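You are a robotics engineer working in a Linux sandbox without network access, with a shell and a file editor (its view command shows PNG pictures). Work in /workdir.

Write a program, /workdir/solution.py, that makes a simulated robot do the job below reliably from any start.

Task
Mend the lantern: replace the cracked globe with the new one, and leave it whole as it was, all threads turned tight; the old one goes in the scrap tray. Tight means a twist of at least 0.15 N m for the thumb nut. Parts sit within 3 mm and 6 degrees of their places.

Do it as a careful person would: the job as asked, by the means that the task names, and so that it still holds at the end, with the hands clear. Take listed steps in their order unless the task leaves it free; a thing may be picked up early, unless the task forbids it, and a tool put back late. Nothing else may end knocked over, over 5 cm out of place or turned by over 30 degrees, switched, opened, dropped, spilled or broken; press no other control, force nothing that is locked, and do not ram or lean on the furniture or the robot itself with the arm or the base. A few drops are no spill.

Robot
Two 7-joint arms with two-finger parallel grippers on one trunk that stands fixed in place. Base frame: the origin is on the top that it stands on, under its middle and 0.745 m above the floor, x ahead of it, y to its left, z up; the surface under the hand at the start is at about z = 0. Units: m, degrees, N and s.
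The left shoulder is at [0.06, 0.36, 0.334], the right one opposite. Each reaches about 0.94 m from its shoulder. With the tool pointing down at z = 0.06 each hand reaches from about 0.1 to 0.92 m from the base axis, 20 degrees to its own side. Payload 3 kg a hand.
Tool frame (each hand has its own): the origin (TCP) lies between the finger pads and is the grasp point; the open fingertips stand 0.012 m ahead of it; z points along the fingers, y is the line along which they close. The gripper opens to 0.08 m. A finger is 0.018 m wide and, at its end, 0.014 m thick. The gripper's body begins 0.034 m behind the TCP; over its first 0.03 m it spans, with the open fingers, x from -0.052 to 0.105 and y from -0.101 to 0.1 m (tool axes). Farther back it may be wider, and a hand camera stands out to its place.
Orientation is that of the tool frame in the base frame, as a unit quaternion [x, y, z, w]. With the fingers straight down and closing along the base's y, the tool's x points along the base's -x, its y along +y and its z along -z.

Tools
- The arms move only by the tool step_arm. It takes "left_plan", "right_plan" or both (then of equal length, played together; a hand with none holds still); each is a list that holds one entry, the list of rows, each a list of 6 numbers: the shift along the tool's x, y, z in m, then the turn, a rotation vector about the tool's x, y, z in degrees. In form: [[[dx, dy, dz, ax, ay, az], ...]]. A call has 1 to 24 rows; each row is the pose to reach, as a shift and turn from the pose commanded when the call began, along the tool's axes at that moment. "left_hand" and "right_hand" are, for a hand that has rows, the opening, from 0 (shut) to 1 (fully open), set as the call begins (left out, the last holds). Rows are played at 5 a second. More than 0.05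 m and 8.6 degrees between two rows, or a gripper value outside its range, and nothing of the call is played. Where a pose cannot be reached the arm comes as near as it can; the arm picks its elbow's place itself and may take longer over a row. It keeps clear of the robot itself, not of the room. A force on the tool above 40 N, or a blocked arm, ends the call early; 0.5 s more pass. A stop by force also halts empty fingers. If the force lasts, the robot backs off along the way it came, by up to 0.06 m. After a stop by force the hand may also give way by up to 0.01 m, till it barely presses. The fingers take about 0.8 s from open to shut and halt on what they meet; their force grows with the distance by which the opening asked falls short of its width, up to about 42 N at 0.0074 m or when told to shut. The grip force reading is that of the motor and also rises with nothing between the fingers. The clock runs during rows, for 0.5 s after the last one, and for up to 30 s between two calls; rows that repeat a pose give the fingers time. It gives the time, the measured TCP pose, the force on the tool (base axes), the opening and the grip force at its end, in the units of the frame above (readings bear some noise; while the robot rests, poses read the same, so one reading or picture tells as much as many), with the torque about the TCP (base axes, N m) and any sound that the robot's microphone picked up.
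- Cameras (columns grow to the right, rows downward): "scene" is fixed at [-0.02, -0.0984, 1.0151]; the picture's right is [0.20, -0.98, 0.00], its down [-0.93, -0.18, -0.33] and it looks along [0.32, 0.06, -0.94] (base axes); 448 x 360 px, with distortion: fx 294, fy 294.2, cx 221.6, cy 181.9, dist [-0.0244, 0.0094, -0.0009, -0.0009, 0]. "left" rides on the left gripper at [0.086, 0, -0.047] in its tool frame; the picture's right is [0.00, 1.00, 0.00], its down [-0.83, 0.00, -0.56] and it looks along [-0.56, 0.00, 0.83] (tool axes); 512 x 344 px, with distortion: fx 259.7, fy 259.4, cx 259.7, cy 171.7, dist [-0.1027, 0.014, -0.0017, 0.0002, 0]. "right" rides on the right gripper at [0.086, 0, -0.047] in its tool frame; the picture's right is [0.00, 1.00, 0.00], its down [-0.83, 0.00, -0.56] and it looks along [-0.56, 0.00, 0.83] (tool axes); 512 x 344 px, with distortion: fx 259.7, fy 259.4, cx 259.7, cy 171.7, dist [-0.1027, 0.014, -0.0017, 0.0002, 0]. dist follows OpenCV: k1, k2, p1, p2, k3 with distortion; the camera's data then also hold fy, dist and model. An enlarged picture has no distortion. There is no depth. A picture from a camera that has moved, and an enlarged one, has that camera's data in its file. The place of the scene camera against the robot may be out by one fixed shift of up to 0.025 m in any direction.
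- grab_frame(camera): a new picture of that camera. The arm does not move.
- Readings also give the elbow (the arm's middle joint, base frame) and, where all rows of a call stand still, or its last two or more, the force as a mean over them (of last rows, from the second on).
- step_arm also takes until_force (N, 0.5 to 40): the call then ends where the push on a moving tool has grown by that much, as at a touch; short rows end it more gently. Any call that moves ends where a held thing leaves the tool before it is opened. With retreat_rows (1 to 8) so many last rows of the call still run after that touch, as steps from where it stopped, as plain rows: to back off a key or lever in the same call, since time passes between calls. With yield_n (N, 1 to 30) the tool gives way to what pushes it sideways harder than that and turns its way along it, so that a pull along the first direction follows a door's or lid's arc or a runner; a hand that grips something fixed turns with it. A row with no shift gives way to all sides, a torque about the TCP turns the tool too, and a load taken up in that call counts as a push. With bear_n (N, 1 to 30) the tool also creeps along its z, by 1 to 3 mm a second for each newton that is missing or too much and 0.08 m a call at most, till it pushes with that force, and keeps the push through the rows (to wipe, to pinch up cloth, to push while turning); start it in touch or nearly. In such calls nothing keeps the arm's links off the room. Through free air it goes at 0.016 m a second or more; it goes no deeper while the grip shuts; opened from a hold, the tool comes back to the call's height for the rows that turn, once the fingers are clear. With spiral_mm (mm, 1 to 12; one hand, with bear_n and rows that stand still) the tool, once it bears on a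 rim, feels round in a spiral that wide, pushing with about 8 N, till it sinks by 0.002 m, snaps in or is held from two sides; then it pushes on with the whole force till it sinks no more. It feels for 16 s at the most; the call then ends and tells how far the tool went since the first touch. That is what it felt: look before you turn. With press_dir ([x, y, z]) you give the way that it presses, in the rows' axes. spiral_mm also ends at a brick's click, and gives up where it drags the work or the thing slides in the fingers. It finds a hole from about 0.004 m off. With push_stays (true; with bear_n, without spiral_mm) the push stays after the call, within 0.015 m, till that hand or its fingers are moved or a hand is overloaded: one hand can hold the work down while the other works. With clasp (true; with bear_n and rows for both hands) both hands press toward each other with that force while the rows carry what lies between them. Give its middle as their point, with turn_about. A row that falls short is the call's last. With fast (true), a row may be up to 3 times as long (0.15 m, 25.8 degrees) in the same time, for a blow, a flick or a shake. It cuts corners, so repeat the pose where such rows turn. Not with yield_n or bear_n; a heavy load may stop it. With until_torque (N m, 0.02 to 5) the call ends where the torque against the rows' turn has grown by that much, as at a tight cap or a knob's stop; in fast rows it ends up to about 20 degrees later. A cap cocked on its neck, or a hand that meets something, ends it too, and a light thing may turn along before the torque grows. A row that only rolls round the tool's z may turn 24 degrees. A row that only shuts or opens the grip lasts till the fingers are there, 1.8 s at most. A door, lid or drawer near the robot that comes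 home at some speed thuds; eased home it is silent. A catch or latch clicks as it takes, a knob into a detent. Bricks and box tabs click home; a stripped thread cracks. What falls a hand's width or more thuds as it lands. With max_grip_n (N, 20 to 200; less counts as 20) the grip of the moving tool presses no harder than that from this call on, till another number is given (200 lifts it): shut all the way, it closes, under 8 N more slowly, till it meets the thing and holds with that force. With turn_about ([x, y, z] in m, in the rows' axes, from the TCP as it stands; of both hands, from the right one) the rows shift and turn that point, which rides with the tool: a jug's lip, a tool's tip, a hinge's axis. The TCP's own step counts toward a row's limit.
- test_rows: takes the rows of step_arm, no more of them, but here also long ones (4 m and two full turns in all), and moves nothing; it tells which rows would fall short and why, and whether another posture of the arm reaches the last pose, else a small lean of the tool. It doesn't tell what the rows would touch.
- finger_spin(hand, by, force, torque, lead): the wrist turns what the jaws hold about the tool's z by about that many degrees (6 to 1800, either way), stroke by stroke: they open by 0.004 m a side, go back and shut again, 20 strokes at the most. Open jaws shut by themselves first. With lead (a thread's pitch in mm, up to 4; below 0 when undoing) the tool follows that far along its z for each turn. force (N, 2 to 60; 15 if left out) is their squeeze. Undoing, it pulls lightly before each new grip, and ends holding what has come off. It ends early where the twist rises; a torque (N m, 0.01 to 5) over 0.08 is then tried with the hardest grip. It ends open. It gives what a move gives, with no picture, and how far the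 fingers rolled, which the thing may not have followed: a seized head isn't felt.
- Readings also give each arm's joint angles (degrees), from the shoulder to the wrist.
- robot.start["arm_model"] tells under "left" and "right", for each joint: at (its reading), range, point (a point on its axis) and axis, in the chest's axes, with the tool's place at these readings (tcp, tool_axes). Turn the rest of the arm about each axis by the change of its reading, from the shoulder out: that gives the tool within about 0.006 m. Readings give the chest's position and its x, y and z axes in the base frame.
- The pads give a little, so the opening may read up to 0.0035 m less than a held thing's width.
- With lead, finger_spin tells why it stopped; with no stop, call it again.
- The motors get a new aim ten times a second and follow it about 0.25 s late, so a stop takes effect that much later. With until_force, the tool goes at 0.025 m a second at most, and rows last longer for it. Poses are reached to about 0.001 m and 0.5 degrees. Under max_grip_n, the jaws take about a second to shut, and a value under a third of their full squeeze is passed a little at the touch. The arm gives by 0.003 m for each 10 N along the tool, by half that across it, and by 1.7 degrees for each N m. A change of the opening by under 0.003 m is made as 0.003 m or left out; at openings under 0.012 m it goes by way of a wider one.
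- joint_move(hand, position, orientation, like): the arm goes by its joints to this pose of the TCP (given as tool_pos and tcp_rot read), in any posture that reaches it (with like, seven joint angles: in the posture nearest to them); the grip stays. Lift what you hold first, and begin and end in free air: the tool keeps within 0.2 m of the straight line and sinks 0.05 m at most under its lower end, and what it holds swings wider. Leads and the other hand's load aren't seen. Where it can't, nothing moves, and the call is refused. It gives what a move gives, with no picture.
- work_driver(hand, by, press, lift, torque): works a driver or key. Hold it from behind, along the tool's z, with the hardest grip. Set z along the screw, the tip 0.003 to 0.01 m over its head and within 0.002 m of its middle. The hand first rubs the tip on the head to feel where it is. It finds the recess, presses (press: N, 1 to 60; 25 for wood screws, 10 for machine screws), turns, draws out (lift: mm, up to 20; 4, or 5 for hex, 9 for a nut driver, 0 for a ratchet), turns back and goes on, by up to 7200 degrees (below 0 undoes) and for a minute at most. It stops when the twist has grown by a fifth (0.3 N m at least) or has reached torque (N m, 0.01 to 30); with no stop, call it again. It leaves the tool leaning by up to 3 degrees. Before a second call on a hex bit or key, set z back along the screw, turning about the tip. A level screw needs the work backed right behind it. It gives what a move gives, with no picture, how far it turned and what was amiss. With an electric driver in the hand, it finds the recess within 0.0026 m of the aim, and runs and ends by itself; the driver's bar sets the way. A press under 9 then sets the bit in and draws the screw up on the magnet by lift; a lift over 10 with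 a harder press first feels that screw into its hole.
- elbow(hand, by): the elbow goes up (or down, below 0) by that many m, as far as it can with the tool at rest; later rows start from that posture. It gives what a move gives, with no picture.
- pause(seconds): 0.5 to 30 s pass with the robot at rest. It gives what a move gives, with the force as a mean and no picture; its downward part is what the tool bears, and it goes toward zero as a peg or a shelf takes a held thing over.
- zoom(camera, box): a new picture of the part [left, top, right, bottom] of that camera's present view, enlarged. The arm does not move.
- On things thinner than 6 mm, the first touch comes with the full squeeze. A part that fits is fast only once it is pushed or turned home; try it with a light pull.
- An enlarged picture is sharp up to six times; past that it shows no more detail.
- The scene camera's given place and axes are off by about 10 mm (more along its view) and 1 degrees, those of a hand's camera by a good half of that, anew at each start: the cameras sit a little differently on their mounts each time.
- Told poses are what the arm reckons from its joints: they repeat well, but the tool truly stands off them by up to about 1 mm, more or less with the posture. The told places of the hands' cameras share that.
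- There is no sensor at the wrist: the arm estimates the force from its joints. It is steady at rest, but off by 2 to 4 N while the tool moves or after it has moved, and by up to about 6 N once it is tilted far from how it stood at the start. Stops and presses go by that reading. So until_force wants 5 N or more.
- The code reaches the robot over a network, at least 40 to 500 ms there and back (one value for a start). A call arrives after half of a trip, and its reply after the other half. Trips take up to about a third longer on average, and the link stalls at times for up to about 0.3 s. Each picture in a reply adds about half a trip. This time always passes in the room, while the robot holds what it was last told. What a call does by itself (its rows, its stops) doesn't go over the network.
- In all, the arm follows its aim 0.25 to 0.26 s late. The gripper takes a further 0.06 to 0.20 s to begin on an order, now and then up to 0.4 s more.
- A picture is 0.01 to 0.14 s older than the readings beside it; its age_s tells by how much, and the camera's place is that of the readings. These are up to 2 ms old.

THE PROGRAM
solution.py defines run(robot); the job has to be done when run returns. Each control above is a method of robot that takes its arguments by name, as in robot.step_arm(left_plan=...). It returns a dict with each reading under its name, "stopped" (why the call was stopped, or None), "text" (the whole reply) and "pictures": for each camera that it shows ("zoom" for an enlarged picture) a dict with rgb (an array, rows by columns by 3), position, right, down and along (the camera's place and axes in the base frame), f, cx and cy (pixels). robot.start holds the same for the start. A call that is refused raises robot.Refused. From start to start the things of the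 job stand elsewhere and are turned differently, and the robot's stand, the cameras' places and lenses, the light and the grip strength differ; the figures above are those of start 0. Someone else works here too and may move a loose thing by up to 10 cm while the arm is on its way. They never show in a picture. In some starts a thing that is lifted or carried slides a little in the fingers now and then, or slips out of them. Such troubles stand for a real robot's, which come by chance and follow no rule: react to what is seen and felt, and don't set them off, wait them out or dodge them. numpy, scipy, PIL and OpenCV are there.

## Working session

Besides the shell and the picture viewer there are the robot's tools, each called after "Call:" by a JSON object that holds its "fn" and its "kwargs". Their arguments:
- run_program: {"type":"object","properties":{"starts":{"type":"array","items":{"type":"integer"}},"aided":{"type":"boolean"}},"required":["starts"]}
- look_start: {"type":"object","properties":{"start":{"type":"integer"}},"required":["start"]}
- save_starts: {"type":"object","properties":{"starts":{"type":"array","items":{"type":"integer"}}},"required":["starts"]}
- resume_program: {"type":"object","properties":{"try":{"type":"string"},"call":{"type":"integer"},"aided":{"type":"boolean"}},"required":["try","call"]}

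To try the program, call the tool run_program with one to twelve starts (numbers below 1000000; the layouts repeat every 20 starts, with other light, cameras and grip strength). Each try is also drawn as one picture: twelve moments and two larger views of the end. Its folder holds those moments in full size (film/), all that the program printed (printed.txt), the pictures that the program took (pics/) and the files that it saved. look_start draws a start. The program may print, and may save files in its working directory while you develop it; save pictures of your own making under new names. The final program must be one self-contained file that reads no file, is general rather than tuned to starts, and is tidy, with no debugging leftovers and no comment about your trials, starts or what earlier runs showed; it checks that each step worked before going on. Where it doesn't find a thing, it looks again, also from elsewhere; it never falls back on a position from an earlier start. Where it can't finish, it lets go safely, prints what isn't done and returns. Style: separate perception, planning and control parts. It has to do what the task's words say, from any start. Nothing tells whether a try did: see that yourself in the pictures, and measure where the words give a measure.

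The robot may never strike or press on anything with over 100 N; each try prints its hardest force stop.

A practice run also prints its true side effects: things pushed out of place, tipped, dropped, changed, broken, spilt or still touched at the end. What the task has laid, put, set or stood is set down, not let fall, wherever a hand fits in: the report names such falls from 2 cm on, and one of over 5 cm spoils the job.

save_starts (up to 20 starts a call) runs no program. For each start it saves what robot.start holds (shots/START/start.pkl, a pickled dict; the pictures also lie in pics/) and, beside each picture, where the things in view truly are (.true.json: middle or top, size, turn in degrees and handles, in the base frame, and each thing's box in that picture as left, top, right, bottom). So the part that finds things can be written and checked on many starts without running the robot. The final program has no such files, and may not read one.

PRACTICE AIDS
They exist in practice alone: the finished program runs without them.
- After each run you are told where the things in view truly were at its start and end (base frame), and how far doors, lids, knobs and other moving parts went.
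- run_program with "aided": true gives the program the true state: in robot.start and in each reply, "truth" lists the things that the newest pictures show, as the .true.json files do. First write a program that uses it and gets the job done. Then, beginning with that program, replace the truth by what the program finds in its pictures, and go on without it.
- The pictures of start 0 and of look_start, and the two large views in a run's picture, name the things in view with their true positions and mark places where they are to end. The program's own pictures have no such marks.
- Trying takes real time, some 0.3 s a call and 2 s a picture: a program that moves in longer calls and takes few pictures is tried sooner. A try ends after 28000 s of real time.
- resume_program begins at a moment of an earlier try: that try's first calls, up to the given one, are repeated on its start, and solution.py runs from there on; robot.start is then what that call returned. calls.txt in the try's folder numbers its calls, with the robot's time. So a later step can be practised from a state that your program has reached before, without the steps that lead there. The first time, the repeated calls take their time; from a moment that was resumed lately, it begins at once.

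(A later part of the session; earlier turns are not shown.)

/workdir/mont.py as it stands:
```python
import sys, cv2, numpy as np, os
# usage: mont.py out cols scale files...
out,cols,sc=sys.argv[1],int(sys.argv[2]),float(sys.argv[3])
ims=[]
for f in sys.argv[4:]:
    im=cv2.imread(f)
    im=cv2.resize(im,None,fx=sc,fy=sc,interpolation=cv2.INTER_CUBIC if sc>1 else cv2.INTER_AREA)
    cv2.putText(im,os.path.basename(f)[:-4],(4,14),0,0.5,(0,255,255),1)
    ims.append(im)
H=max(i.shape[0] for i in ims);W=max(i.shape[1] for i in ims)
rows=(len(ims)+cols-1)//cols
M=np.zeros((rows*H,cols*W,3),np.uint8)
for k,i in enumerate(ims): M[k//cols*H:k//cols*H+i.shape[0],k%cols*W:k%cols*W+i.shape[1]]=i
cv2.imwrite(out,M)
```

Call:
{"fn": "run_program", "kwargs": {"starts": [9], "aided": true}}

```text
start 9: the program ran to its end; ended at 104 s after 19 calls; force stops 0; side effects: none; picture: runs/004_start9/film.png
truly, at the start (base frame, m): lantern base middle [0.373, -0.001, 0.071], turned -92.0 degrees; new globe middle [0.255, 0.252, 0.042], turned -175.0 degrees; lantern hood middle [0.373, -0.001, 0.143], turned -92.0 degrees; thumb nut middle [0.375, 0.047, 0.139], turned -92.0 degrees; thumb nut middle [0.371, -0.049, 0.139], turned -92.0 degrees; cracked globe middle [0.373, -0.001, 0.09], turned -92.0 degrees; scrap tray top [0.301, -0.254, 0.004], turned -95.0 degrees; leaflet middle [0.575, 0.03, 0.133], turned -90.0 degrees
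truly, at the end (base frame, m): lantern base middle [0.325, -0.034, 0.071], turned 13.0 degrees; new globe middle [0.255, 0.252, 0.042], turned -175.0 degrees; lantern hood middle [0.325, -0.034, 0.143], turned 13.0 degrees; thumb nut middle [0.278, -0.045, 0.139], turned 13.0 degrees; thumb nut middle [0.371, -0.023, 0.14], turned 172.0 degrees; cracked globe middle [0.324, -0.034, 0.09], turned 12.0 degrees; scrap tray top [0.301, -0.254, 0.004], turned -95.0 degrees; leaflet middle [0.575, 0.03, 0.133], turned -90.0 degrees; scrap tray middle [0.301, -0.254, 0.015], turned -95.0 degrees; parts tray middle [0.296, 0.298, 0.008], turned -83.0 degrees; small tier middle [0.33, -0.47, 0.013], turned -93.0 degrees
0.4889 -0.1535  0.1068] F [-0.3, -0.1, 0.4] T [0.28, 0.06, 0.0] gap 0.0358 q [32.8, -1.9, 12.3, 148.3, 1.6, 33.7, -44.2] stop None pics []
[5.3] move right to [ 0.371 -0.049  0.17 ] err [-0.4  0.5  0.1] rot [-0.0057 -0.3241  0.1068] F [-0.6, -0.5, 1.0] T [0.2, 0.05, -0.05] gap 0.0358 q [32.8, -2.1, 12.4, 148.8, 1.2, 33.1, -43.8] stop None pics []
[7.4] move right to [ 0.371 -0.049  0.147] err [ 0.5 -0.3  0.4] rot [0.0853 0.2416 0.1068] F [0.3, -0.8, 0.4] T [0.23, -0.01, -0.09] gap 0.0358 q [32.5, 1.6, 12.4, 148.9, -1.1, 29.7, -42.2] stop None pics []
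[9.5] grip right 0.0 gap 0.024 gf 44.0 F [-1.7, -0.5, 0.5] T [0.15, 0.02, -0.1] pos [0.3711, -0.0492, 0.1476] stop None
   truth lantern base [0.373, -0.001, 0.071] -92.0 0 [0.0, 0.141]
   truth thumb nut [0.375, 0.047, 0.139] -92.0 0 [0.132, 0.146]
   truth thumb nut [0.371, -0.049, 0.139] -92.0 0 [0.132, 0.146]
spin {'by': -60, 'force': 40, 'lead': -1.0} {'stopped': None, 'clock': 24.6, 'fingers rolled': -60.0, 'strokes': 2} pos [0.3707, -0.0469, 0.1474] gap 0.0376 F [-0.4, 0.5, 0.7] T [0.06, -0.05, -0.13] q7 -60.8
   truth lantern base [0.367, -0.001, 0.071] -85.0 0 [0.0, 0.141]
   truth thumb nut [0.362, 0.047, 0.139] -85.0 0 [0.132, 0.146]
   truth thumb nut [0.371, -0.048, 0.139] -32.0 0 [0.132, 0.146]
spin {'by': -90, 'force': 40, 'lead': -1.0} {'stopped': None, 'clock': 41.2, 'fingers rolled': -90.0, 'strokes': 2} pos [0.3708, -0.0448, 0.148] gap 0.0366 F [-0.7, -0.4, 0.4] T [0.25, 0.01, -0.13] q7 -109.9
   truth lantern base [0.343, -0.006, 0.071] -50.0 0 [0.0, 0.141]
   truth thumb nut [0.313, 0.031, 0.139] -50.0 0 [0.132, 0.146]
   truth thumb nut [0.374, -0.043, 0.139] 57.0 0 [0.132, 0.146]
spin {'by': -180, 'force': 40, 'lead': -1.0} {'stopped': None, 'clock': 79.9, 'fingers rolled': -180.0, 'strokes': 4} pos [0.3637, -0.048, 0.1533] gap 0.0371 F [-0.4, 0.9, 0.7] T [0.02, 0.0, -0.29] q7 -171.2
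   truth lantern base [0.323, -0.054, 0.071] 12.0 0 [0.0, 0.141]
   truth thumb nut [0.276, -0.064, 0.139] 12.0 0 [0.132, 0.146]
   truth thumb nut [0.37, -0.044, 0.14] -159.0 0 [0.133, 0.147]
spin {'by': -360, 'force': 40, 'lead': -1.0} {'stopped': 'the grip shut on nothing', 'clock': 103.3, 'fingers rolled': 0.0, 'strokes': 0} pos [0.3654, -0.0502, 0.1664] gap 0.0 F [-1.3, -0.7, -0.3] T [0.27, -0.09, -0.23] q7 -34.9
   truth lantern base [0.325, -0.034, 0.071] 13.0 0 [0.0, 0.141]
   truth thumb nut [0.278, -0.045, 0.139] 13.0 0 [0.132, 0.146]
   truth thumb nut [0.371, -0.023, 0.14] 172.0 0 [0.133, 0.147]
```

```bash
cd /workdir; cat runs/004_start9/calls.txt | cut -c1-200; python3 mont.py my/a.png 3 1.2 $(ls runs/004_start9/pics/*.png | grep -v 000_ | grep -v scene)
```

```text
1 2.9 s step_arm
2 4.3 s step_arm
3 5.3 s step_arm
4 5.5 s grab_frame
5 7.4 s step_arm
6 7.6 s grab_frame
7 8.0 s zoom
8 9.5 s step_arm
9 9.8 s grab_frame
10 10.2 s zoom
11 24.6 s finger_spin
12 24.9 s grab_frame
13 41.2 s finger_spin
14 41.5 s grab_frame
15 79.9 s finger_spin
16 80.2 s grab_frame
17 103.3 s finger_spin
18 103.6 s grab_frame
19 104.0 s grab_frame
```

View /workdir/my/a.png

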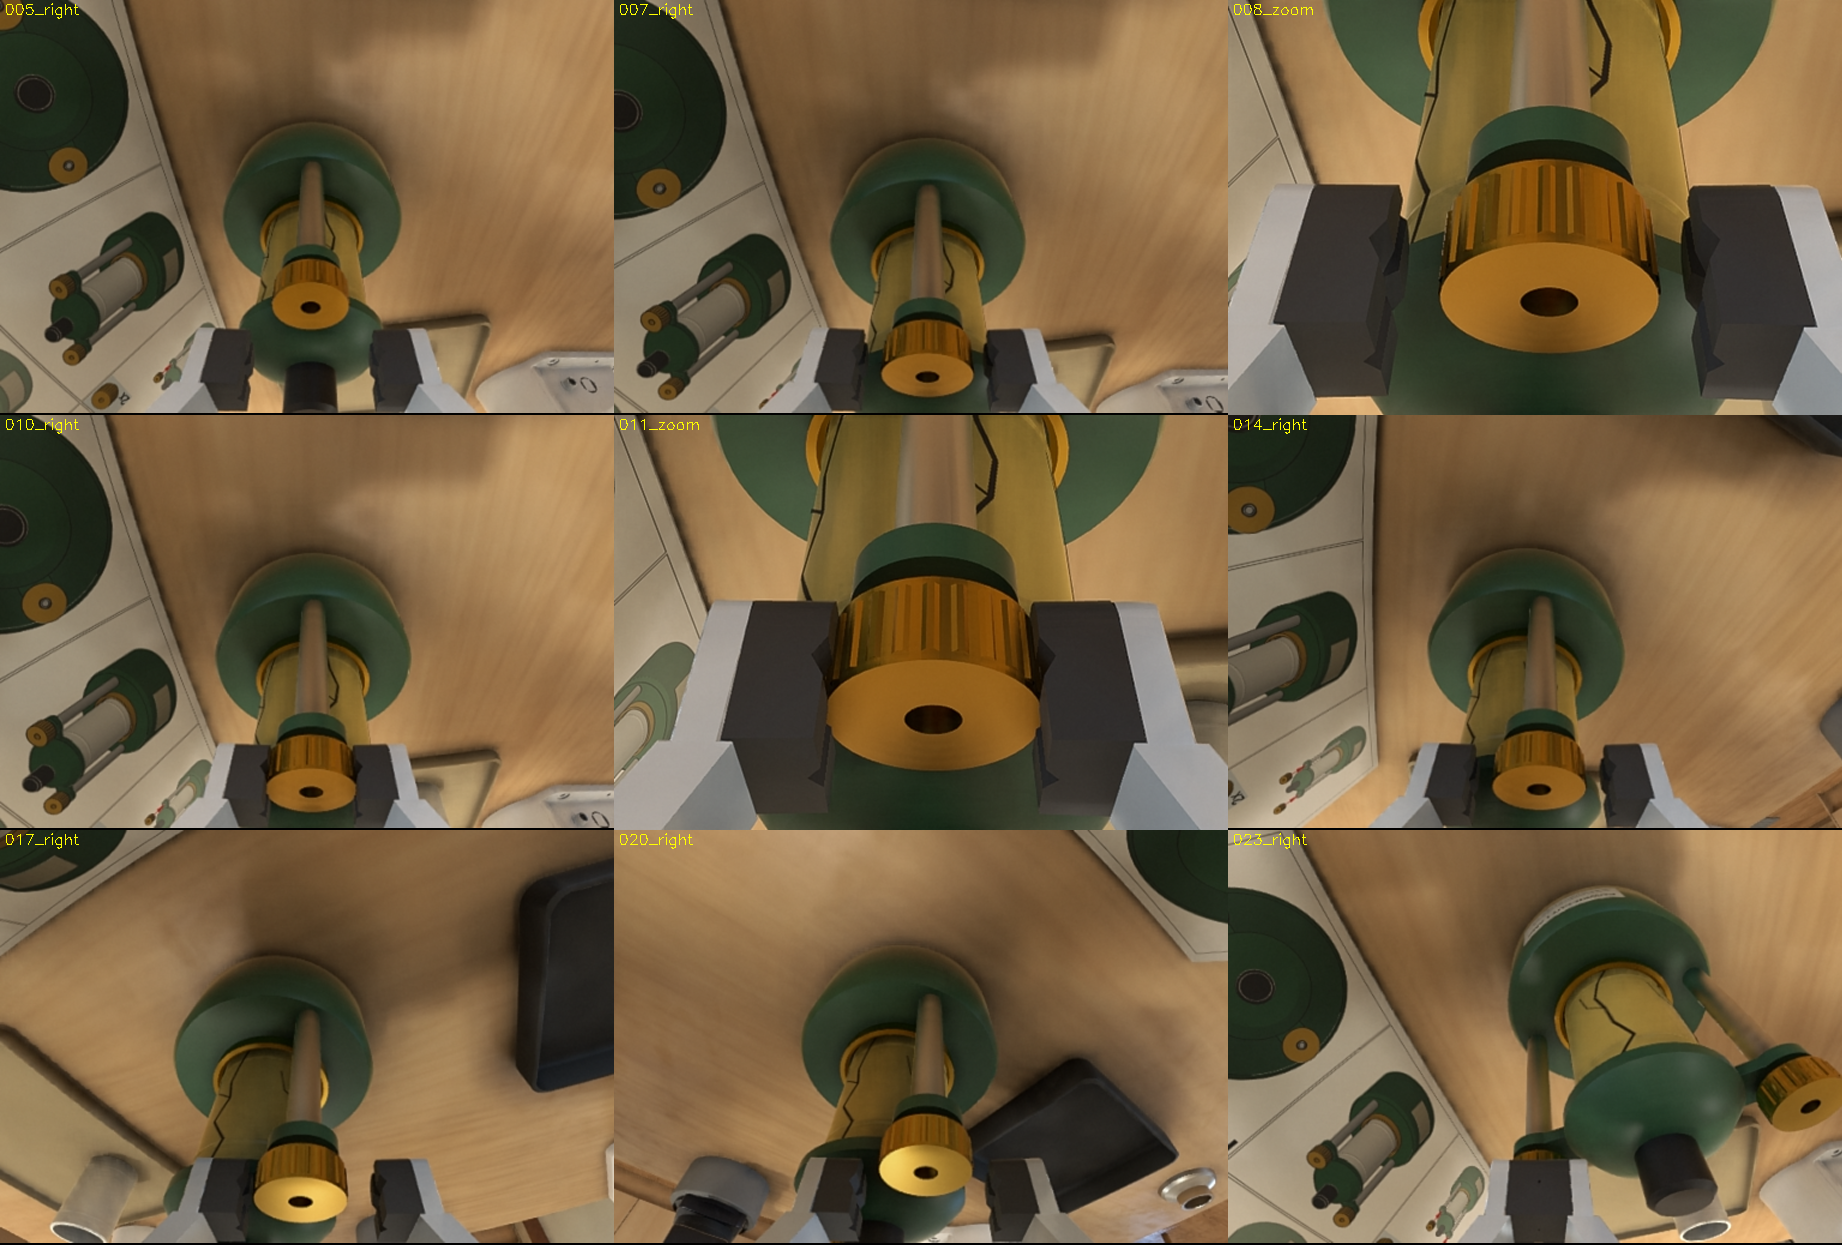

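```bash
cd /workdir
cat > dev/base.py <<'E'
import numpy as np, math, json, time
from scipy.spatial.transform import Rotation as Rot
np.set_printoptions(precision=4,suppress=True,linewidth=200)
def down(yaw, pitch=0.0):
    return Rot.from_euler('z',yaw,degrees=True).as_matrix()@np.diag([-1.,1,-1])@Rot.from_euler('y',pitch,degrees=True).as_matrix()
class Rob:
    def __init__(s,robot):
        s.r=robot; s.last=robot.start; s.truth=robot.start.get('truth'); s.cmd={h:s.pose(h) for h in('left','right')}; s.quiet=False
    def take(s,rep):
        if 'clock' in rep and 'left_tool_pos' in rep: s.last=rep
        if rep.get('truth'): s.truth=rep['truth']
        return rep
    def pose(s,h):
        return np.array(s.last[h+'_tool_pos']),Rot.from_quat(s.last[h+'_tcp_rot']).as_matrix()
    def extra(s,rep):
        return {k:v for k,v in rep.items() if k not in('text','truth','pictures','clock') and not k.startswith(('left_','right_','chest','right joints','left joints')) and v is not None}
    def move(s,h,p=None,R=None,step=0.045,turn=8.0,grip=None,pre=0,post=0,tag='move',**kw):
        if R is None: R=s.cmd[h][1]
        if p is None: p=s.cmd[h][0]
        p=np.array(p,float)
        if grip is not None: kw[h+'_hand']=grip
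        for _ in range(9):
            p0,R0=s.cmd[h]
            d=R0.T@(p-p0); w=Rot.from_matrix(R0.T@R).as_rotvec(degrees=True)
            n=max(1,math.ceil(np.linalg.norm(d)/step-1e-6),math.ceil(np.linalg.norm(w)/turn-1e-6))
            fr=([0]*pre+[(k+1)/n for k in range(n)]+[1]*post)[:24]
            rep=s.take(s.r.step_arm(**{h+'_plan':[[list(map(float,np.r_[d,w]*f)) for f in fr]]},**kw))
            if rep['stopped'] or any(k in kw for k in('bear_n','yield_n')): s.cmd[h]=s.pose(h); break
            s.cmd[h]=(p0+R0@d*fr[-1],R0@Rot.from_rotvec(w*fr[-1],degrees=True).as_matrix())
            if fr[-1]==1: break
        q,Q=s.pose(h)
        if not s.quiet or rep['stopped']:
            print(f"[{rep['clock']:.1f}] {tag} {h[0]} z {q[2]:.4f} err {np.round((q-p)*1000,1)} rot {np.round(Rot.from_matrix(R.T@Q).as_rotvec(degrees=True),1)} F {rep[h+'_ft_force']} T {rep[h+'_ft_torque']} gap {rep[h+'_finger_gap']} gf {rep[h+'_grasp_force']} {s.extra(rep) or ''}")
        return rep
    def grip(s,h,g,n=1,**kw): return s.move(h,grip=g,post=n-1,tag='grip',**kw)
    def things(s,name): return [o for o in s.truth if o['name']==name]
    def show(s,*names):
        print('   truth',' | '.join(f"{o['name'][-5:]} {o.get('centre')} {o.get('yaw')} t{o.get('tilt')}" for o in s.truth if o['name'] in names))
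    def pic(s,c): return s.take(s.r.grab_frame(camera=c))
    def zoom_at(s,h,X,rad):
        p0,R0=s.pose(h)
        C=p0+R0@[0.086,0,-0.047]; A=R0@np.array([[0,1,0],[-.827,0,-.562],[-.562,0,.827]]).T
        d=A.T@(np.array(X)-C); u=258+260*d[0]/d[2]; v=172+260*d[1]/d[2]; r=260*rad/d[2]
        v=min(max(v,r),343-r)
        b=[max(0,u-r*1.488),max(0,v-r),min(511,u+r*1.488),min(343,v+r)]
        return s.take(s.r.zoom(camera=h,box=[int(x) for x in b]))
    def spin(s,h,**kw):
        rep=s.take(s.r.finger_spin(hand=h,**kw)); s.cmd[h]=s.pose(h)
        print('spin',kw,s.extra(rep),'pos',rep[h+'_tool_pos'],'gap',rep[h+'_finger_gap'],'F',rep[h+'_ft_force'],'T',rep[h+'_ft_torque'],'q7',rep[h+'_joint angles'][6])
        return rep
E
cat > dev/e1.py <<'E'
def run(robot):
    t0=time.time()
    R=Rob(robot)
    L=np.array(R.things('lantern base')[0]['centre']); yaw=R.things('lantern base')[0]['yaw']
    N=[np.array(o['centre']) for o in R.things('thumb nut')]
    h='right'
    n=N[1]; y0=yaw+180; A=30
    R.move(h,[n[0],n[1],0.30],down(y0),grip=0.45)
    R.move(h,[n[0],n[1],0.17],down(y0-A))
    R.move(h,post=4)
    R.move(h,post=8)
    z=0.1485
    R.move(h,[n[0],n[1],z],step=0.006,post=2)
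    R.pic(h)
    for k in range(14):
        R.grip(h,0.0)
        if k==0:
            for a in (2,4,7,10,15): R.move(h,None,down(y0-A+a),post=2,tag='turn')
        R.move(h,None,down(y0+A),turn=10,post=2,tag='turn')
        R.show('thumb nut','lantern base')
        R.quiet=True
        R.grip(h,0.03/0.08)
        if k%3==2: R.zoom_at(h,[n[0],n[1],0.14],0.02)
        z=R.things('thumb nut')[-1]['centre'][2]+0.0095
        if z>0.154: break
        R.move(h,[n[0],n[1],z],down(y0-A),turn=20 if 0 else 8.5)
        R.quiet=False
    print('real',time.time()-t0)
E
cat dev/base.py dev/e1.py > solution.py
```

```text
(no output)
```

Call:
{"fn": "run_program", "kwargs": {"starts": [9], "aided": true}}

```text
start 9: the program ran to its end; ended at 127 s after 71 calls; force stops 0; side effects: lantern hood is still touched; lantern nut2 is still touched; picture: runs/005_start9/film.png
truly, at the start (base frame, m): lantern base middle [0.373, -0.001, 0.071], turned -92.0 degrees; new globe middle [0.255, 0.252, 0.042], turned -175.0 degrees; lantern hood middle [0.373, -0.001, 0.143], turned -92.0 degrees; thumb nut middle [0.375, 0.047, 0.139], turned -92.0 degrees; thumb nut middle [0.371, -0.049, 0.139], turned -92.0 degrees; cracked globe middle [0.373, -0.001, 0.09], turned -92.0 degrees; scrap tray top [0.301, -0.254, 0.004], turned -95.0 degrees; leaflet middle [0.575, 0.03, 0.133], turned -90.0 degrees
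truly, at the end (base frame, m): lantern base middle [0.366, -0.007, 0.071], turned -87.0 degrees; new globe middle [0.255, 0.252, 0.042], turned -175.0 degrees; lantern hood middle [0.367, -0.007, 0.143], turned -87.0 degrees; thumb nut middle [0.364, 0.041, 0.14], turned -87.0 degrees; thumb nut middle [0.369, -0.055, 0.142], turned -172.0 degrees; cracked globe middle [0.366, -0.007, 0.09], turned -86.0 degrees; scrap tray top [0.301, -0.254, 0.004], turned -95.0 degrees; leaflet middle [0.575, 0.03, 0.133], turned -90.0 degrees; scrap tray middle [0.301, -0.254, 0.015], turned -95.0 degrees; parts tray middle [0.296, 0.298, 0.008], turned -83.0 degrees; small tier middle [0.33, -0.47, 0.013], turned -93.0 degrees
 [-0.4 -0.  -0.2] F [-0.9, -3.4, 0.6] T [-0.02, -0.01, -0.07] gap 0.0238 gf 44.6 
   truth  base [0.373, -0.006, 0.071] -91.0 t0 | b nut [0.374, 0.043, 0.139] -91.0 t0 | b nut [0.372, -0.053, 0.141] 32.0 t0
[78.8] grip r z 0.1510 err [ 0.2 -0.6  0.5] rot [0.  0.  0.1] F [-1.3, -2.4, 0.9] T [0.17, 0.01, -0.12] gap 0.0238 gf 43.8 
[81.2] turn r z 0.1518 err [ 0.1 -1.4  1.3] rot [-0.1  0.1 -0.2] F [-3.3, -5.1, 4.4] T [0.07, -0.26, -0.04] gap 0.0238 gf 43.7 
   truth  base [0.374, -0.008, 0.071] -90.0 t0 | b nut [0.374, 0.04, 0.139] -90.0 t0 | b nut [0.373, -0.056, 0.141] 92.0 t0
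[86.9] grip r z 0.1525 err [-0.4 -0.8  2. ] rot [0.2 0.1 0.4] F [-3.9, -5.1, 7.3] T [-0.02, -0.09, 0.07] gap 0.0234 gf 43.7 
[89.3] turn r z 0.1519 err [ 0.9 -1.5  1.4] rot [-0.1  0.2  0.4] F [0.8, -4.6, 4.2] T [0.2, 0.18, -0.19] gap 0.0234 gf 44.1 
   truth  base [0.375, -0.009, 0.071] -90.0 t1 | b nut [0.374, 0.04, 0.139] -90.0 t1 | b nut [0.375, -0.056, 0.142] 132.0 t1
[95.4] grip r z 0.1529 err [-1.5  1.3  2.4] rot [-0.3 -0.   0.2] F [-5.7, -0.8, 8.0] T [0.32, 0.07, -0.12] gap 0.0221 gf 43.9 
[97.8] turn r z 0.1528 err [0.5 1.7 2.3] rot [ 0.3 -0.4  0.3] F [0.0, 4.4, 4.7] T [0.22, -0.08, -0.13] gap 0.0213 gf 44.0 
   truth  base [0.364, -0.013, 0.071] -74.0 t0 | b nut [0.35, 0.033, 0.139] -73.0 t0 | b nut [0.378, -0.059, 0.141] 147.0 t0
[103.0] grip r z 0.1534 err [-1.2 -1.   2.9] rot [-0.4 -0.1  0. ] F [-4.5, -6.1, 9.5] T [0.55, 0.18, 0.13] gap 0.0234 gf 43.8 
[105.4] turn r z 0.1535 err [ 0. -2.  3.] rot [-0.1  0.2  0.3] F [-1.8, -8.8, 10.1] T [-0.04, -0.14, -0.22] gap 0.0234 gf 43.9 
   truth  base [0.366, -0.01, 0.071] -81.0 t0 | b nut [0.358, 0.038, 0.139] -81.0 t0 | b nut [0.373, -0.056, 0.141] 133.0 t0
[111.6] grip r z 0.1530 err [-0.1 -1.   2.5] rot [-0.3  0.1  0. ] F [-4.6, -7.1, 7.8] T [0.14, 0.07, -0.06] gap 0.0234 gf 44.3 
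[114.0] turn r z 0.1535 err [ 0.  -1.7  3. ] rot [-0.1  0.2  0.4] F [-0.9, -5.9, 7.6] T [0.03, -0.15, -0.05] gap 0.0234 gf 44.2 
   truth  base [0.366, -0.009, 0.071] -82.0 t0 | b nut [0.359, 0.039, 0.139] -81.0 t0 | b nut [0.373, -0.056, 0.141] 163.0 t0
[120.0] grip r z 0.1527 err [-1.3 -0.7  2.2] rot [-0.5 -0.1 -0.2] F [-6.2, -6.1, 9.7] T [0.3, 0.25, 0.17] gap 0.0238 gf 44.5 
[122.3] turn r z 0.1526 err [ 0.2 -1.6  2.1] rot [-0.1  0.1  0.7] F [-2.3, -6.8, 7.1] T [0.09, -0.03, -0.13] gap 0.0238 gf 43.8 
   truth  base [0.367, -0.008, 0.071] -82.0 t0 | b nut [0.36, 0.04, 0.139] -82.0 t0 | b nut [0.373, -0.055, 0.141] -159.0 t0
real 269.36998200416565
```

```bash
cd /workdir; cat $(ls -d runs/* | tail -1)/printed.txt | cut -c1-220
```

```text
[2.9] move r z 0.2997 err [-0.6 -0.5 -0.3] rot [ 0.3  0.2 -0.1] F [-0.8, -0.2, 0.3] T [0.12, -0.13, -0.12] gap 0.0358 gf 0.0 
[4.5] move r z 0.1697 err [ 0.4  0.6 -0.3] rot [-0.2  0.1  0.4] F [-1.2, -0.9, 0.1] T [0.42, -0.03, -0.2] gap 0.0358 gf 0.0 
[6.2] move r z 0.1698 err [ 0.1  0.2 -0.2] rot [-0.2  0.1  0. ] F [-1.3, -0.6, -0.1] T [0.33, -0.03, -0.17] gap 0.0358 gf 0.1 
[8.8] move r z 0.1698 err [ 0.2  0.1 -0.2] rot [-0.2  0.1  0. ] F [-1.3, -0.6, -0.1] T [0.33, -0.04, -0.15] gap 0.0358 gf 0.0 
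[10.8] move r z 0.1485 err [-0.2  0.1  0. ] rot [-0.2  0.1  0.1] F [-0.7, -0.4, 1.0] T [0.06, -0.06, -0.09] gap 0.0358 gf 0.0 
[12.3] grip r z 0.1486 err [-0.1  0.1  0.1] rot [-0.2  0.1  0.1] F [0.0, -0.9, 0.7] T [0.13, -0.01, -0.14] gap 0.024 gf 43.8 
[13.7] turn r z 0.1486 err [-0.1  0.1  0.1] rot [-0.1  0.2 -0. ] F [-1.7, -0.1, 0.5] T [0.18, -0.16, -0.13] gap 0.024 gf 44.2 
[15.1] turn r z 0.1486 err [-0.1  0.1  0.1] rot [-0.1  0.1  0.3] F [-0.7, 0.6, 0.7] T [0.13, 0.06, -0.07] gap 0.024 gf 44.4 
[16.5] turn r z 0.1486 err [-0.1  0.1  0.1] rot [-0.1  0.2  0.2] F [-0.3, -0.6, 1.4] T [0.25, 0.06, -0.2] gap 0.024 gf 44.2 
[17.9] turn r z 0.1486 err [-0.1  0.1  0.1] rot [-0.1  0.1  0. ] F [0.2, -1.1, 1.4] T [0.07, 0.01, -0.07] gap 0.024 gf 43.7 
[19.3] turn r z 0.1486 err [-0.1  0.1  0.1] rot [-0.   0.3  0.1] F [-0.5, -1.0, 1.2] T [0.24, -0.03, -0.06] gap 0.024 gf 44.4 
[21.5] turn r z 0.1488 err [-0.1  0.1  0.3] rot [-0.1  0.2  0.2] F [-0.8, 0.4, 0.7] T [0.04, -0.06, -0.04] gap 0.024 gf 44.0 
   truth  base [0.373, -0.001, 0.071] -92.0 t0 | b nut [0.375, 0.047, 0.139] -92.0 t0 | b nut [0.371, -0.049, 0.139] -33.0 t0
[26.3] grip r z 0.1484 err [-0.5  0.  -0.1] rot [-0.1  0.1  0.4] F [0.8, -0.7, 1.1] T [-0.04, 0.19, -0.1] gap 0.024 gf 44.2 
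[28.7] turn r z 0.1486 err [-0.6  0.   0.1] rot [-0.   0.2 -0.2] F [-0.3, -0.6, 0.3] T [0.15, 0.05, -0.01] gap 0.024 gf 43.7 
   truth  base [0.373, -0.001, 0.071] -93.0 t0 | b nut [0.375, 0.047, 0.139] -93.0 t0 | b nut [0.37, -0.049, 0.14] 28.0 t0
[33.6] grip r z 0.1493 err [-0.1 -0.1 -0.2] rot [0.1 0.1 0.1] F [-1.4, -0.8, 0.8] T [-0.01, -0.06, -0.23] gap 0.0238 gf 43.9 
[36.0] turn r z 0.1494 err [-0.5 -0.1 -0.1] rot [ 0.1  0.1 -0.2] F [-0.6, -0.1, 1.8] T [0.18, -0.02, 0.11] gap 0.0238 gf 44.2 
   truth  base [0.372, -0.002, 0.071] -92.0 t0 | b nut [0.374, 0.046, 0.139] -92.0 t0 | b nut [0.371, -0.05, 0.14] 89.0 t0
[41.4] grip r z 0.1492 err [-0.4 -0.4 -0.3] rot [0.1 0.1 0. ] F [-0.6, -0.9, 1.4] T [0.11, -0.06, -0.25] gap 0.024 gf 44.4 
[43.7] turn r z 0.1493 err [ 0.1 -0.6 -0.2] rot [0.1 0.1 0.1] F [-2.7, -1.9, 1.6] T [0.05, -0.15, -0.08] gap 0.024 gf 44.3 
   truth  base [0.373, -0.002, 0.071] -92.0 t0 | b nut [0.374, 0.046, 0.139] -92.0 t0 | b nut [0.371, -0.05, 0.14] 149.0 t0
[48.5] grip r z 0.1492 err [-0.3 -0.8 -0.3] rot [0.1 0.1 0.2] F [-1.3, -1.5, 0.6] T [0.23, -0.11, -0.2] gap 0.024 gf 44.1 
[50.9] turn r z 0.1496 err [-0.1 -0.4  0.1] rot [ 0.1  0.1 -0.2] F [-0.2, -4.0, 1.8] T [0.12, 0.05, -0.07] gap 0.024 gf 44.5 
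   truth  base [0.373, -0.002, 0.071] -92.0 t0 | b nut [0.374, 0.046, 0.139] -92.0 t0 | b nut [0.371, -0.05, 0.14] -151.0 t0
[56.1] grip r z 0.1494 err [ 0.1 -0.2 -0.1] rot [ 0.2 -0.  -0.2] F [0.2, -1.8, 0.4] T [0.16, 0.03, 0.09] gap 0.024 gf 43.9 
[58.5] turn r z 0.1496 err [-0.2 -0.5  0.1] rot [0.1 0.1 0. ] F [-2.0, -1.8, -0.5] T [0.15, -0.16, -0.06] gap 0.024 gf 43.7 
   truth  base [0.373, -0.003, 0.071] -92.0 t0 | b nut [0.374, 0.045, 0.139] -92.0 t0 | b nut [0.371, -0.051, 0.14] -90.0 t0
[64.1] grip r z 0.1496 err [ 0.3 -0.6  0.1] rot [0.1 0.1 0.2] F [-0.1, -3.0, 0.4] T [0.24, -0.1, -0.1] gap 0.024 gf 44.1 
[66.5] turn r z 0.1499 err [-0.5 -0.3  0.4] rot [-0.1  0.1 -0.2] F [0.3, -2.3, 1.2] T [-0.07, -0.01, -0.15] gap 0.024 gf 44.1 
   truth  base [0.373, -0.004, 0.071] -92.0 t0 | b nut [0.374, 0.045, 0.139] -92.0 t0 | b nut [0.371, -0.051, 0.141] -29.0 t0
[71.2] grip r z 0.1494 err [ 0.  -0.3 -0.1] rot [-0.1 -0.1  0. ] F [1.2, -1.4, -0.1] T [0.09, -0.05, -0.1] gap 0.0238 gf 43.4 
[73.6] turn r z 0.1499 err [-0.3 -1.   0.4] rot [-0.4 -0.  -0.2] F [-0.9, -3.4, 0.6] T [-0.02, -0.01, -0.07] gap 0.0238 gf 44.6 
   truth  base [0.373, -0.006, 0.071] -91.0 t0 | b nut [0.374, 0.043, 0.139] -91.0 t0 | b nut [0.372, -0.053, 0.141] 32.0 t0
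[78.8] grip r z 0.1510 err [ 0.2 -0.6  0.5] rot [0.  0.  0.1] F [-1.3, -2.4, 0.9] T [0.17, 0.01, -0.12] gap 0.0238 gf 43.8 
[81.2] turn r z 0.1518 err [ 0.1 -1.4  1.3] rot [-0.1  0.1 -0.2] F [-3.3, -5.1, 4.4] T [0.07, -0.26, -0.04] gap 0.0238 gf 43.7 
   truth  base [0.374, -0.008, 0.071] -90.0 t0 | b nut [0.374, 0.04, 0.139] -90.0 t0 | b nut [0.373, -0.056, 0.141] 92.0 t0
[86.9] grip r z 0.1525 err [-0.4 -0.8  2. ] rot [0.2 0.1 0.4] F [-3.9, -5.1, 7.3] T [-0.02, -0.09, 0.07] gap 0.0234 gf 43.7 
[89.3] turn r z 0.1519 err [ 0.9 -1.5  1.4] rot [-0.1  0.2  0.4] F [0.8, -4.6, 4.2] T [0.2, 0.18, -0.19] gap 0.0234 gf 44.1 
   truth  base [0.375, -0.009, 0.071] -90.0 t1 | b nut [0.374, 0.04, 0.139] -90.0 t1 | b nut [0.375, -0.056, 0.142] 132.0 t1
[95.4] grip r z 0.1529 err [-1.5  1.3  2.4] rot [-0.3 -0.   0.2] F [-5.7, -0.8, 8.0] T [0.32, 0.07, -0.12] gap 0.0221 gf 43.9 
[97.8] turn r z 0.1528 err [0.5 1.7 2.3] rot [ 0.3 -0.4  0.3] F [0.0, 4.4, 4.7] T [0.22, -0.08, -0.13] gap 0.0213 gf 44.0 
   truth  base [0.364, -0.013, 0.071] -74.0 t0 | b nut [0.35, 0.033, 0.139] -73.0 t0 | b nut [0.378, -0.059, 0.141] 147.0 t0
[103.0] grip r z 0.1534 err [-1.2 -1.   2.9] rot [-0.4 -0.1  0. ] F [-4.5, -6.1, 9.5] T [0.55, 0.18, 0.13] gap 0.0234 gf 43.8 
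[105.4] turn r z 0.1535 err [ 0. -2.  3.] rot [-0.1  0.2  0.3] F [-1.8, -8.8, 10.1] T [-0.04, -0.14, -0.22] gap 0.0234 gf 43.9 
   truth  base [0.366, -0.01, 0.071] -81.0 t0 | b nut [0.358, 0.038, 0.139] -81.0 t0 | b nut [0.373, -0.056, 0.141] 133.0 t0
[111.6] grip r z 0.1530 err [-0.1 -1.   2.5] rot [-0.3  0.1  0. ] F [-4.6, -7.1, 7.8] T [0.14, 0.07, -0.06] gap 0.0234 gf 44.3 
[114.0] turn r z 0.1535 err [ 0.  -1.7  3. ] rot [-0.1  0.2  0.4] F [-0.9, -5.9, 7.6] T [0.03, -0.15, -0.05] gap 0.0234 gf 44.2 
   truth  base [0.366, -0.009, 0.071] -82.0 t0 | b nut [0.359, 0.039, 0.139] -81.0 t0 | b nut [0.373, -0.056, 0.141] 163.0 t0
[120.0] grip r z 0.1527 err [-1.3 -0.7  2.2] rot [-0.5 -0.1 -0.2] F [-6.2, -6.1, 9.7] T [0.3, 0.25, 0.17] gap 0.0238 gf 44.5 
[122.3] turn r z 0.1526 err [ 0.2 -1.6  2.1] rot [-0.1  0.1  0.7] F [-2.3, -6.8, 7.1] T [0.09, -0.03, -0.13] gap 0.0238 gf 43.8 
   truth  base [0.367, -0.008, 0.071] -82.0 t0 | b nut [0.36, 0.04, 0.139] -82.0 t0 | b nut [0.373, -0.055, 0.141] -159.0 t0
real 269.36998200416565
```

```bash
cd /workdir; python3 mont.py my/a.png 2 1.3 $(ls runs/005_start9/pics/*zoom.png)
```

```text
(no output)
```

View /workdir/my/a.png

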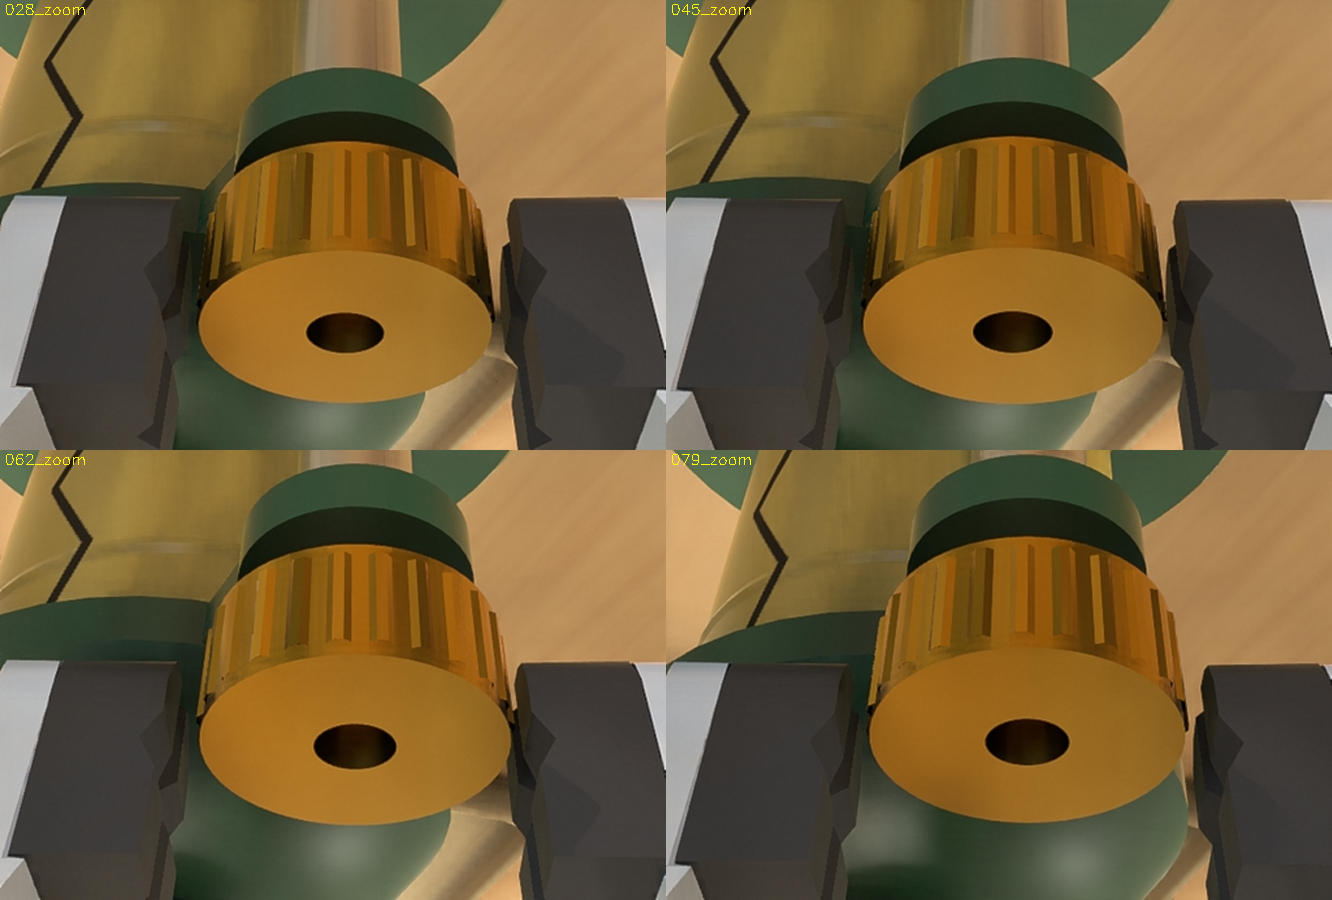

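```bash
cd /workdir
cat > dev/e1.py <<'E'
import pickle
def run(robot):
    R=Rob(robot); R.quiet=True
    L=np.array(R.things('lantern base')[0]['centre']); yaw=R.things('lantern base')[0]['yaw']
    u=np.array([math.cos(math.radians(yaw)),math.sin(math.radians(yaw)),0])
    h='right' if L[1]>-0.005 else 'left'; o='left' if h=='right' else 'right'; sg=1 if h=='left' else -1
    out=[]
    def rec(tag,rep,hh=None):
        hh=hh or h
        out.append(dict(tag=tag,hand=hh,pic=list(rep['pictures'].values())[0],pos=R.last[hh+'_tool_pos'],quat=R.last[hh+'_tcp_rot'],q=R.last[hh+'_joint angles'],gap=R.last[hh+'_finger_gap'],truth=R.truth))
    R.move(o,[0.33,-sg*0.33,0.45],down(0,30),post=2); rec('survey',R.pic(o),o)
    R.move(o,[0.34,-sg*0.62,0.45],down(-sg*40))
    R.move(h,[0.34,sg*0.10,0.45],down(-sg*20,30),post=2); rec('survey',R.pic(h))
    az=math.degrees(math.atan2(L[1]-sg*0.36,L[0]-0.06))
    y0=az+sg*(-25)
    R.quiet=False
    top=[L[0],L[1],0.146]
    for z,dy,back in((0.32,0,-0.04),(0.20,0,0),(0.20,45,0),(0.20,-45,0),(0.25,-45,-0.06)):
        Q=down(y0+dy)
        R.move(h,np.array([L[0],L[1],z])+back*Q[:,0],Q,post=2)
        print(R.last[h+'_joint angles'])
        rec('cal',R.zoom_at(h,top,0.062))
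    # nut farther from the mast, camera inward
    s=1 if (L+0.048*u)[0]>(L-0.048*u)[0] else -1
    n=L+s*0.048*u
    opts=[yaw+k*180 for k in range(-3,4)]
    yn=min(opts,key=lambda a:abs(a-(az-sg*45)))
    print('az',az,'y0',y0,'yn',yn)
    R.move(h,[n[0],n[1],0.20],down(yn),grip=0.5)
    R.move(h,[n[0],n[1],0.1495],down(yn),step=0.015,post=2)
    for a in (-28,28):
        R.move(h,None,down(yn+a),post=3); print(R.last[h+'_joint angles']); rec('near',R.zoom_at(h,[n[0],n[1],0.143],0.018))
    R.grip(h,0); rec('held',R.zoom_at(h,[n[0],n[1],0.143],0.018))
    R.grip(h,0.5)
    pickle.dump(dict(out=out,start={k:v for k,v in robot.start.items()}),open('cal.pkl','wb'))
E
cat dev/base.py dev/e1.py > solution.py
```

```text
(no output)
```

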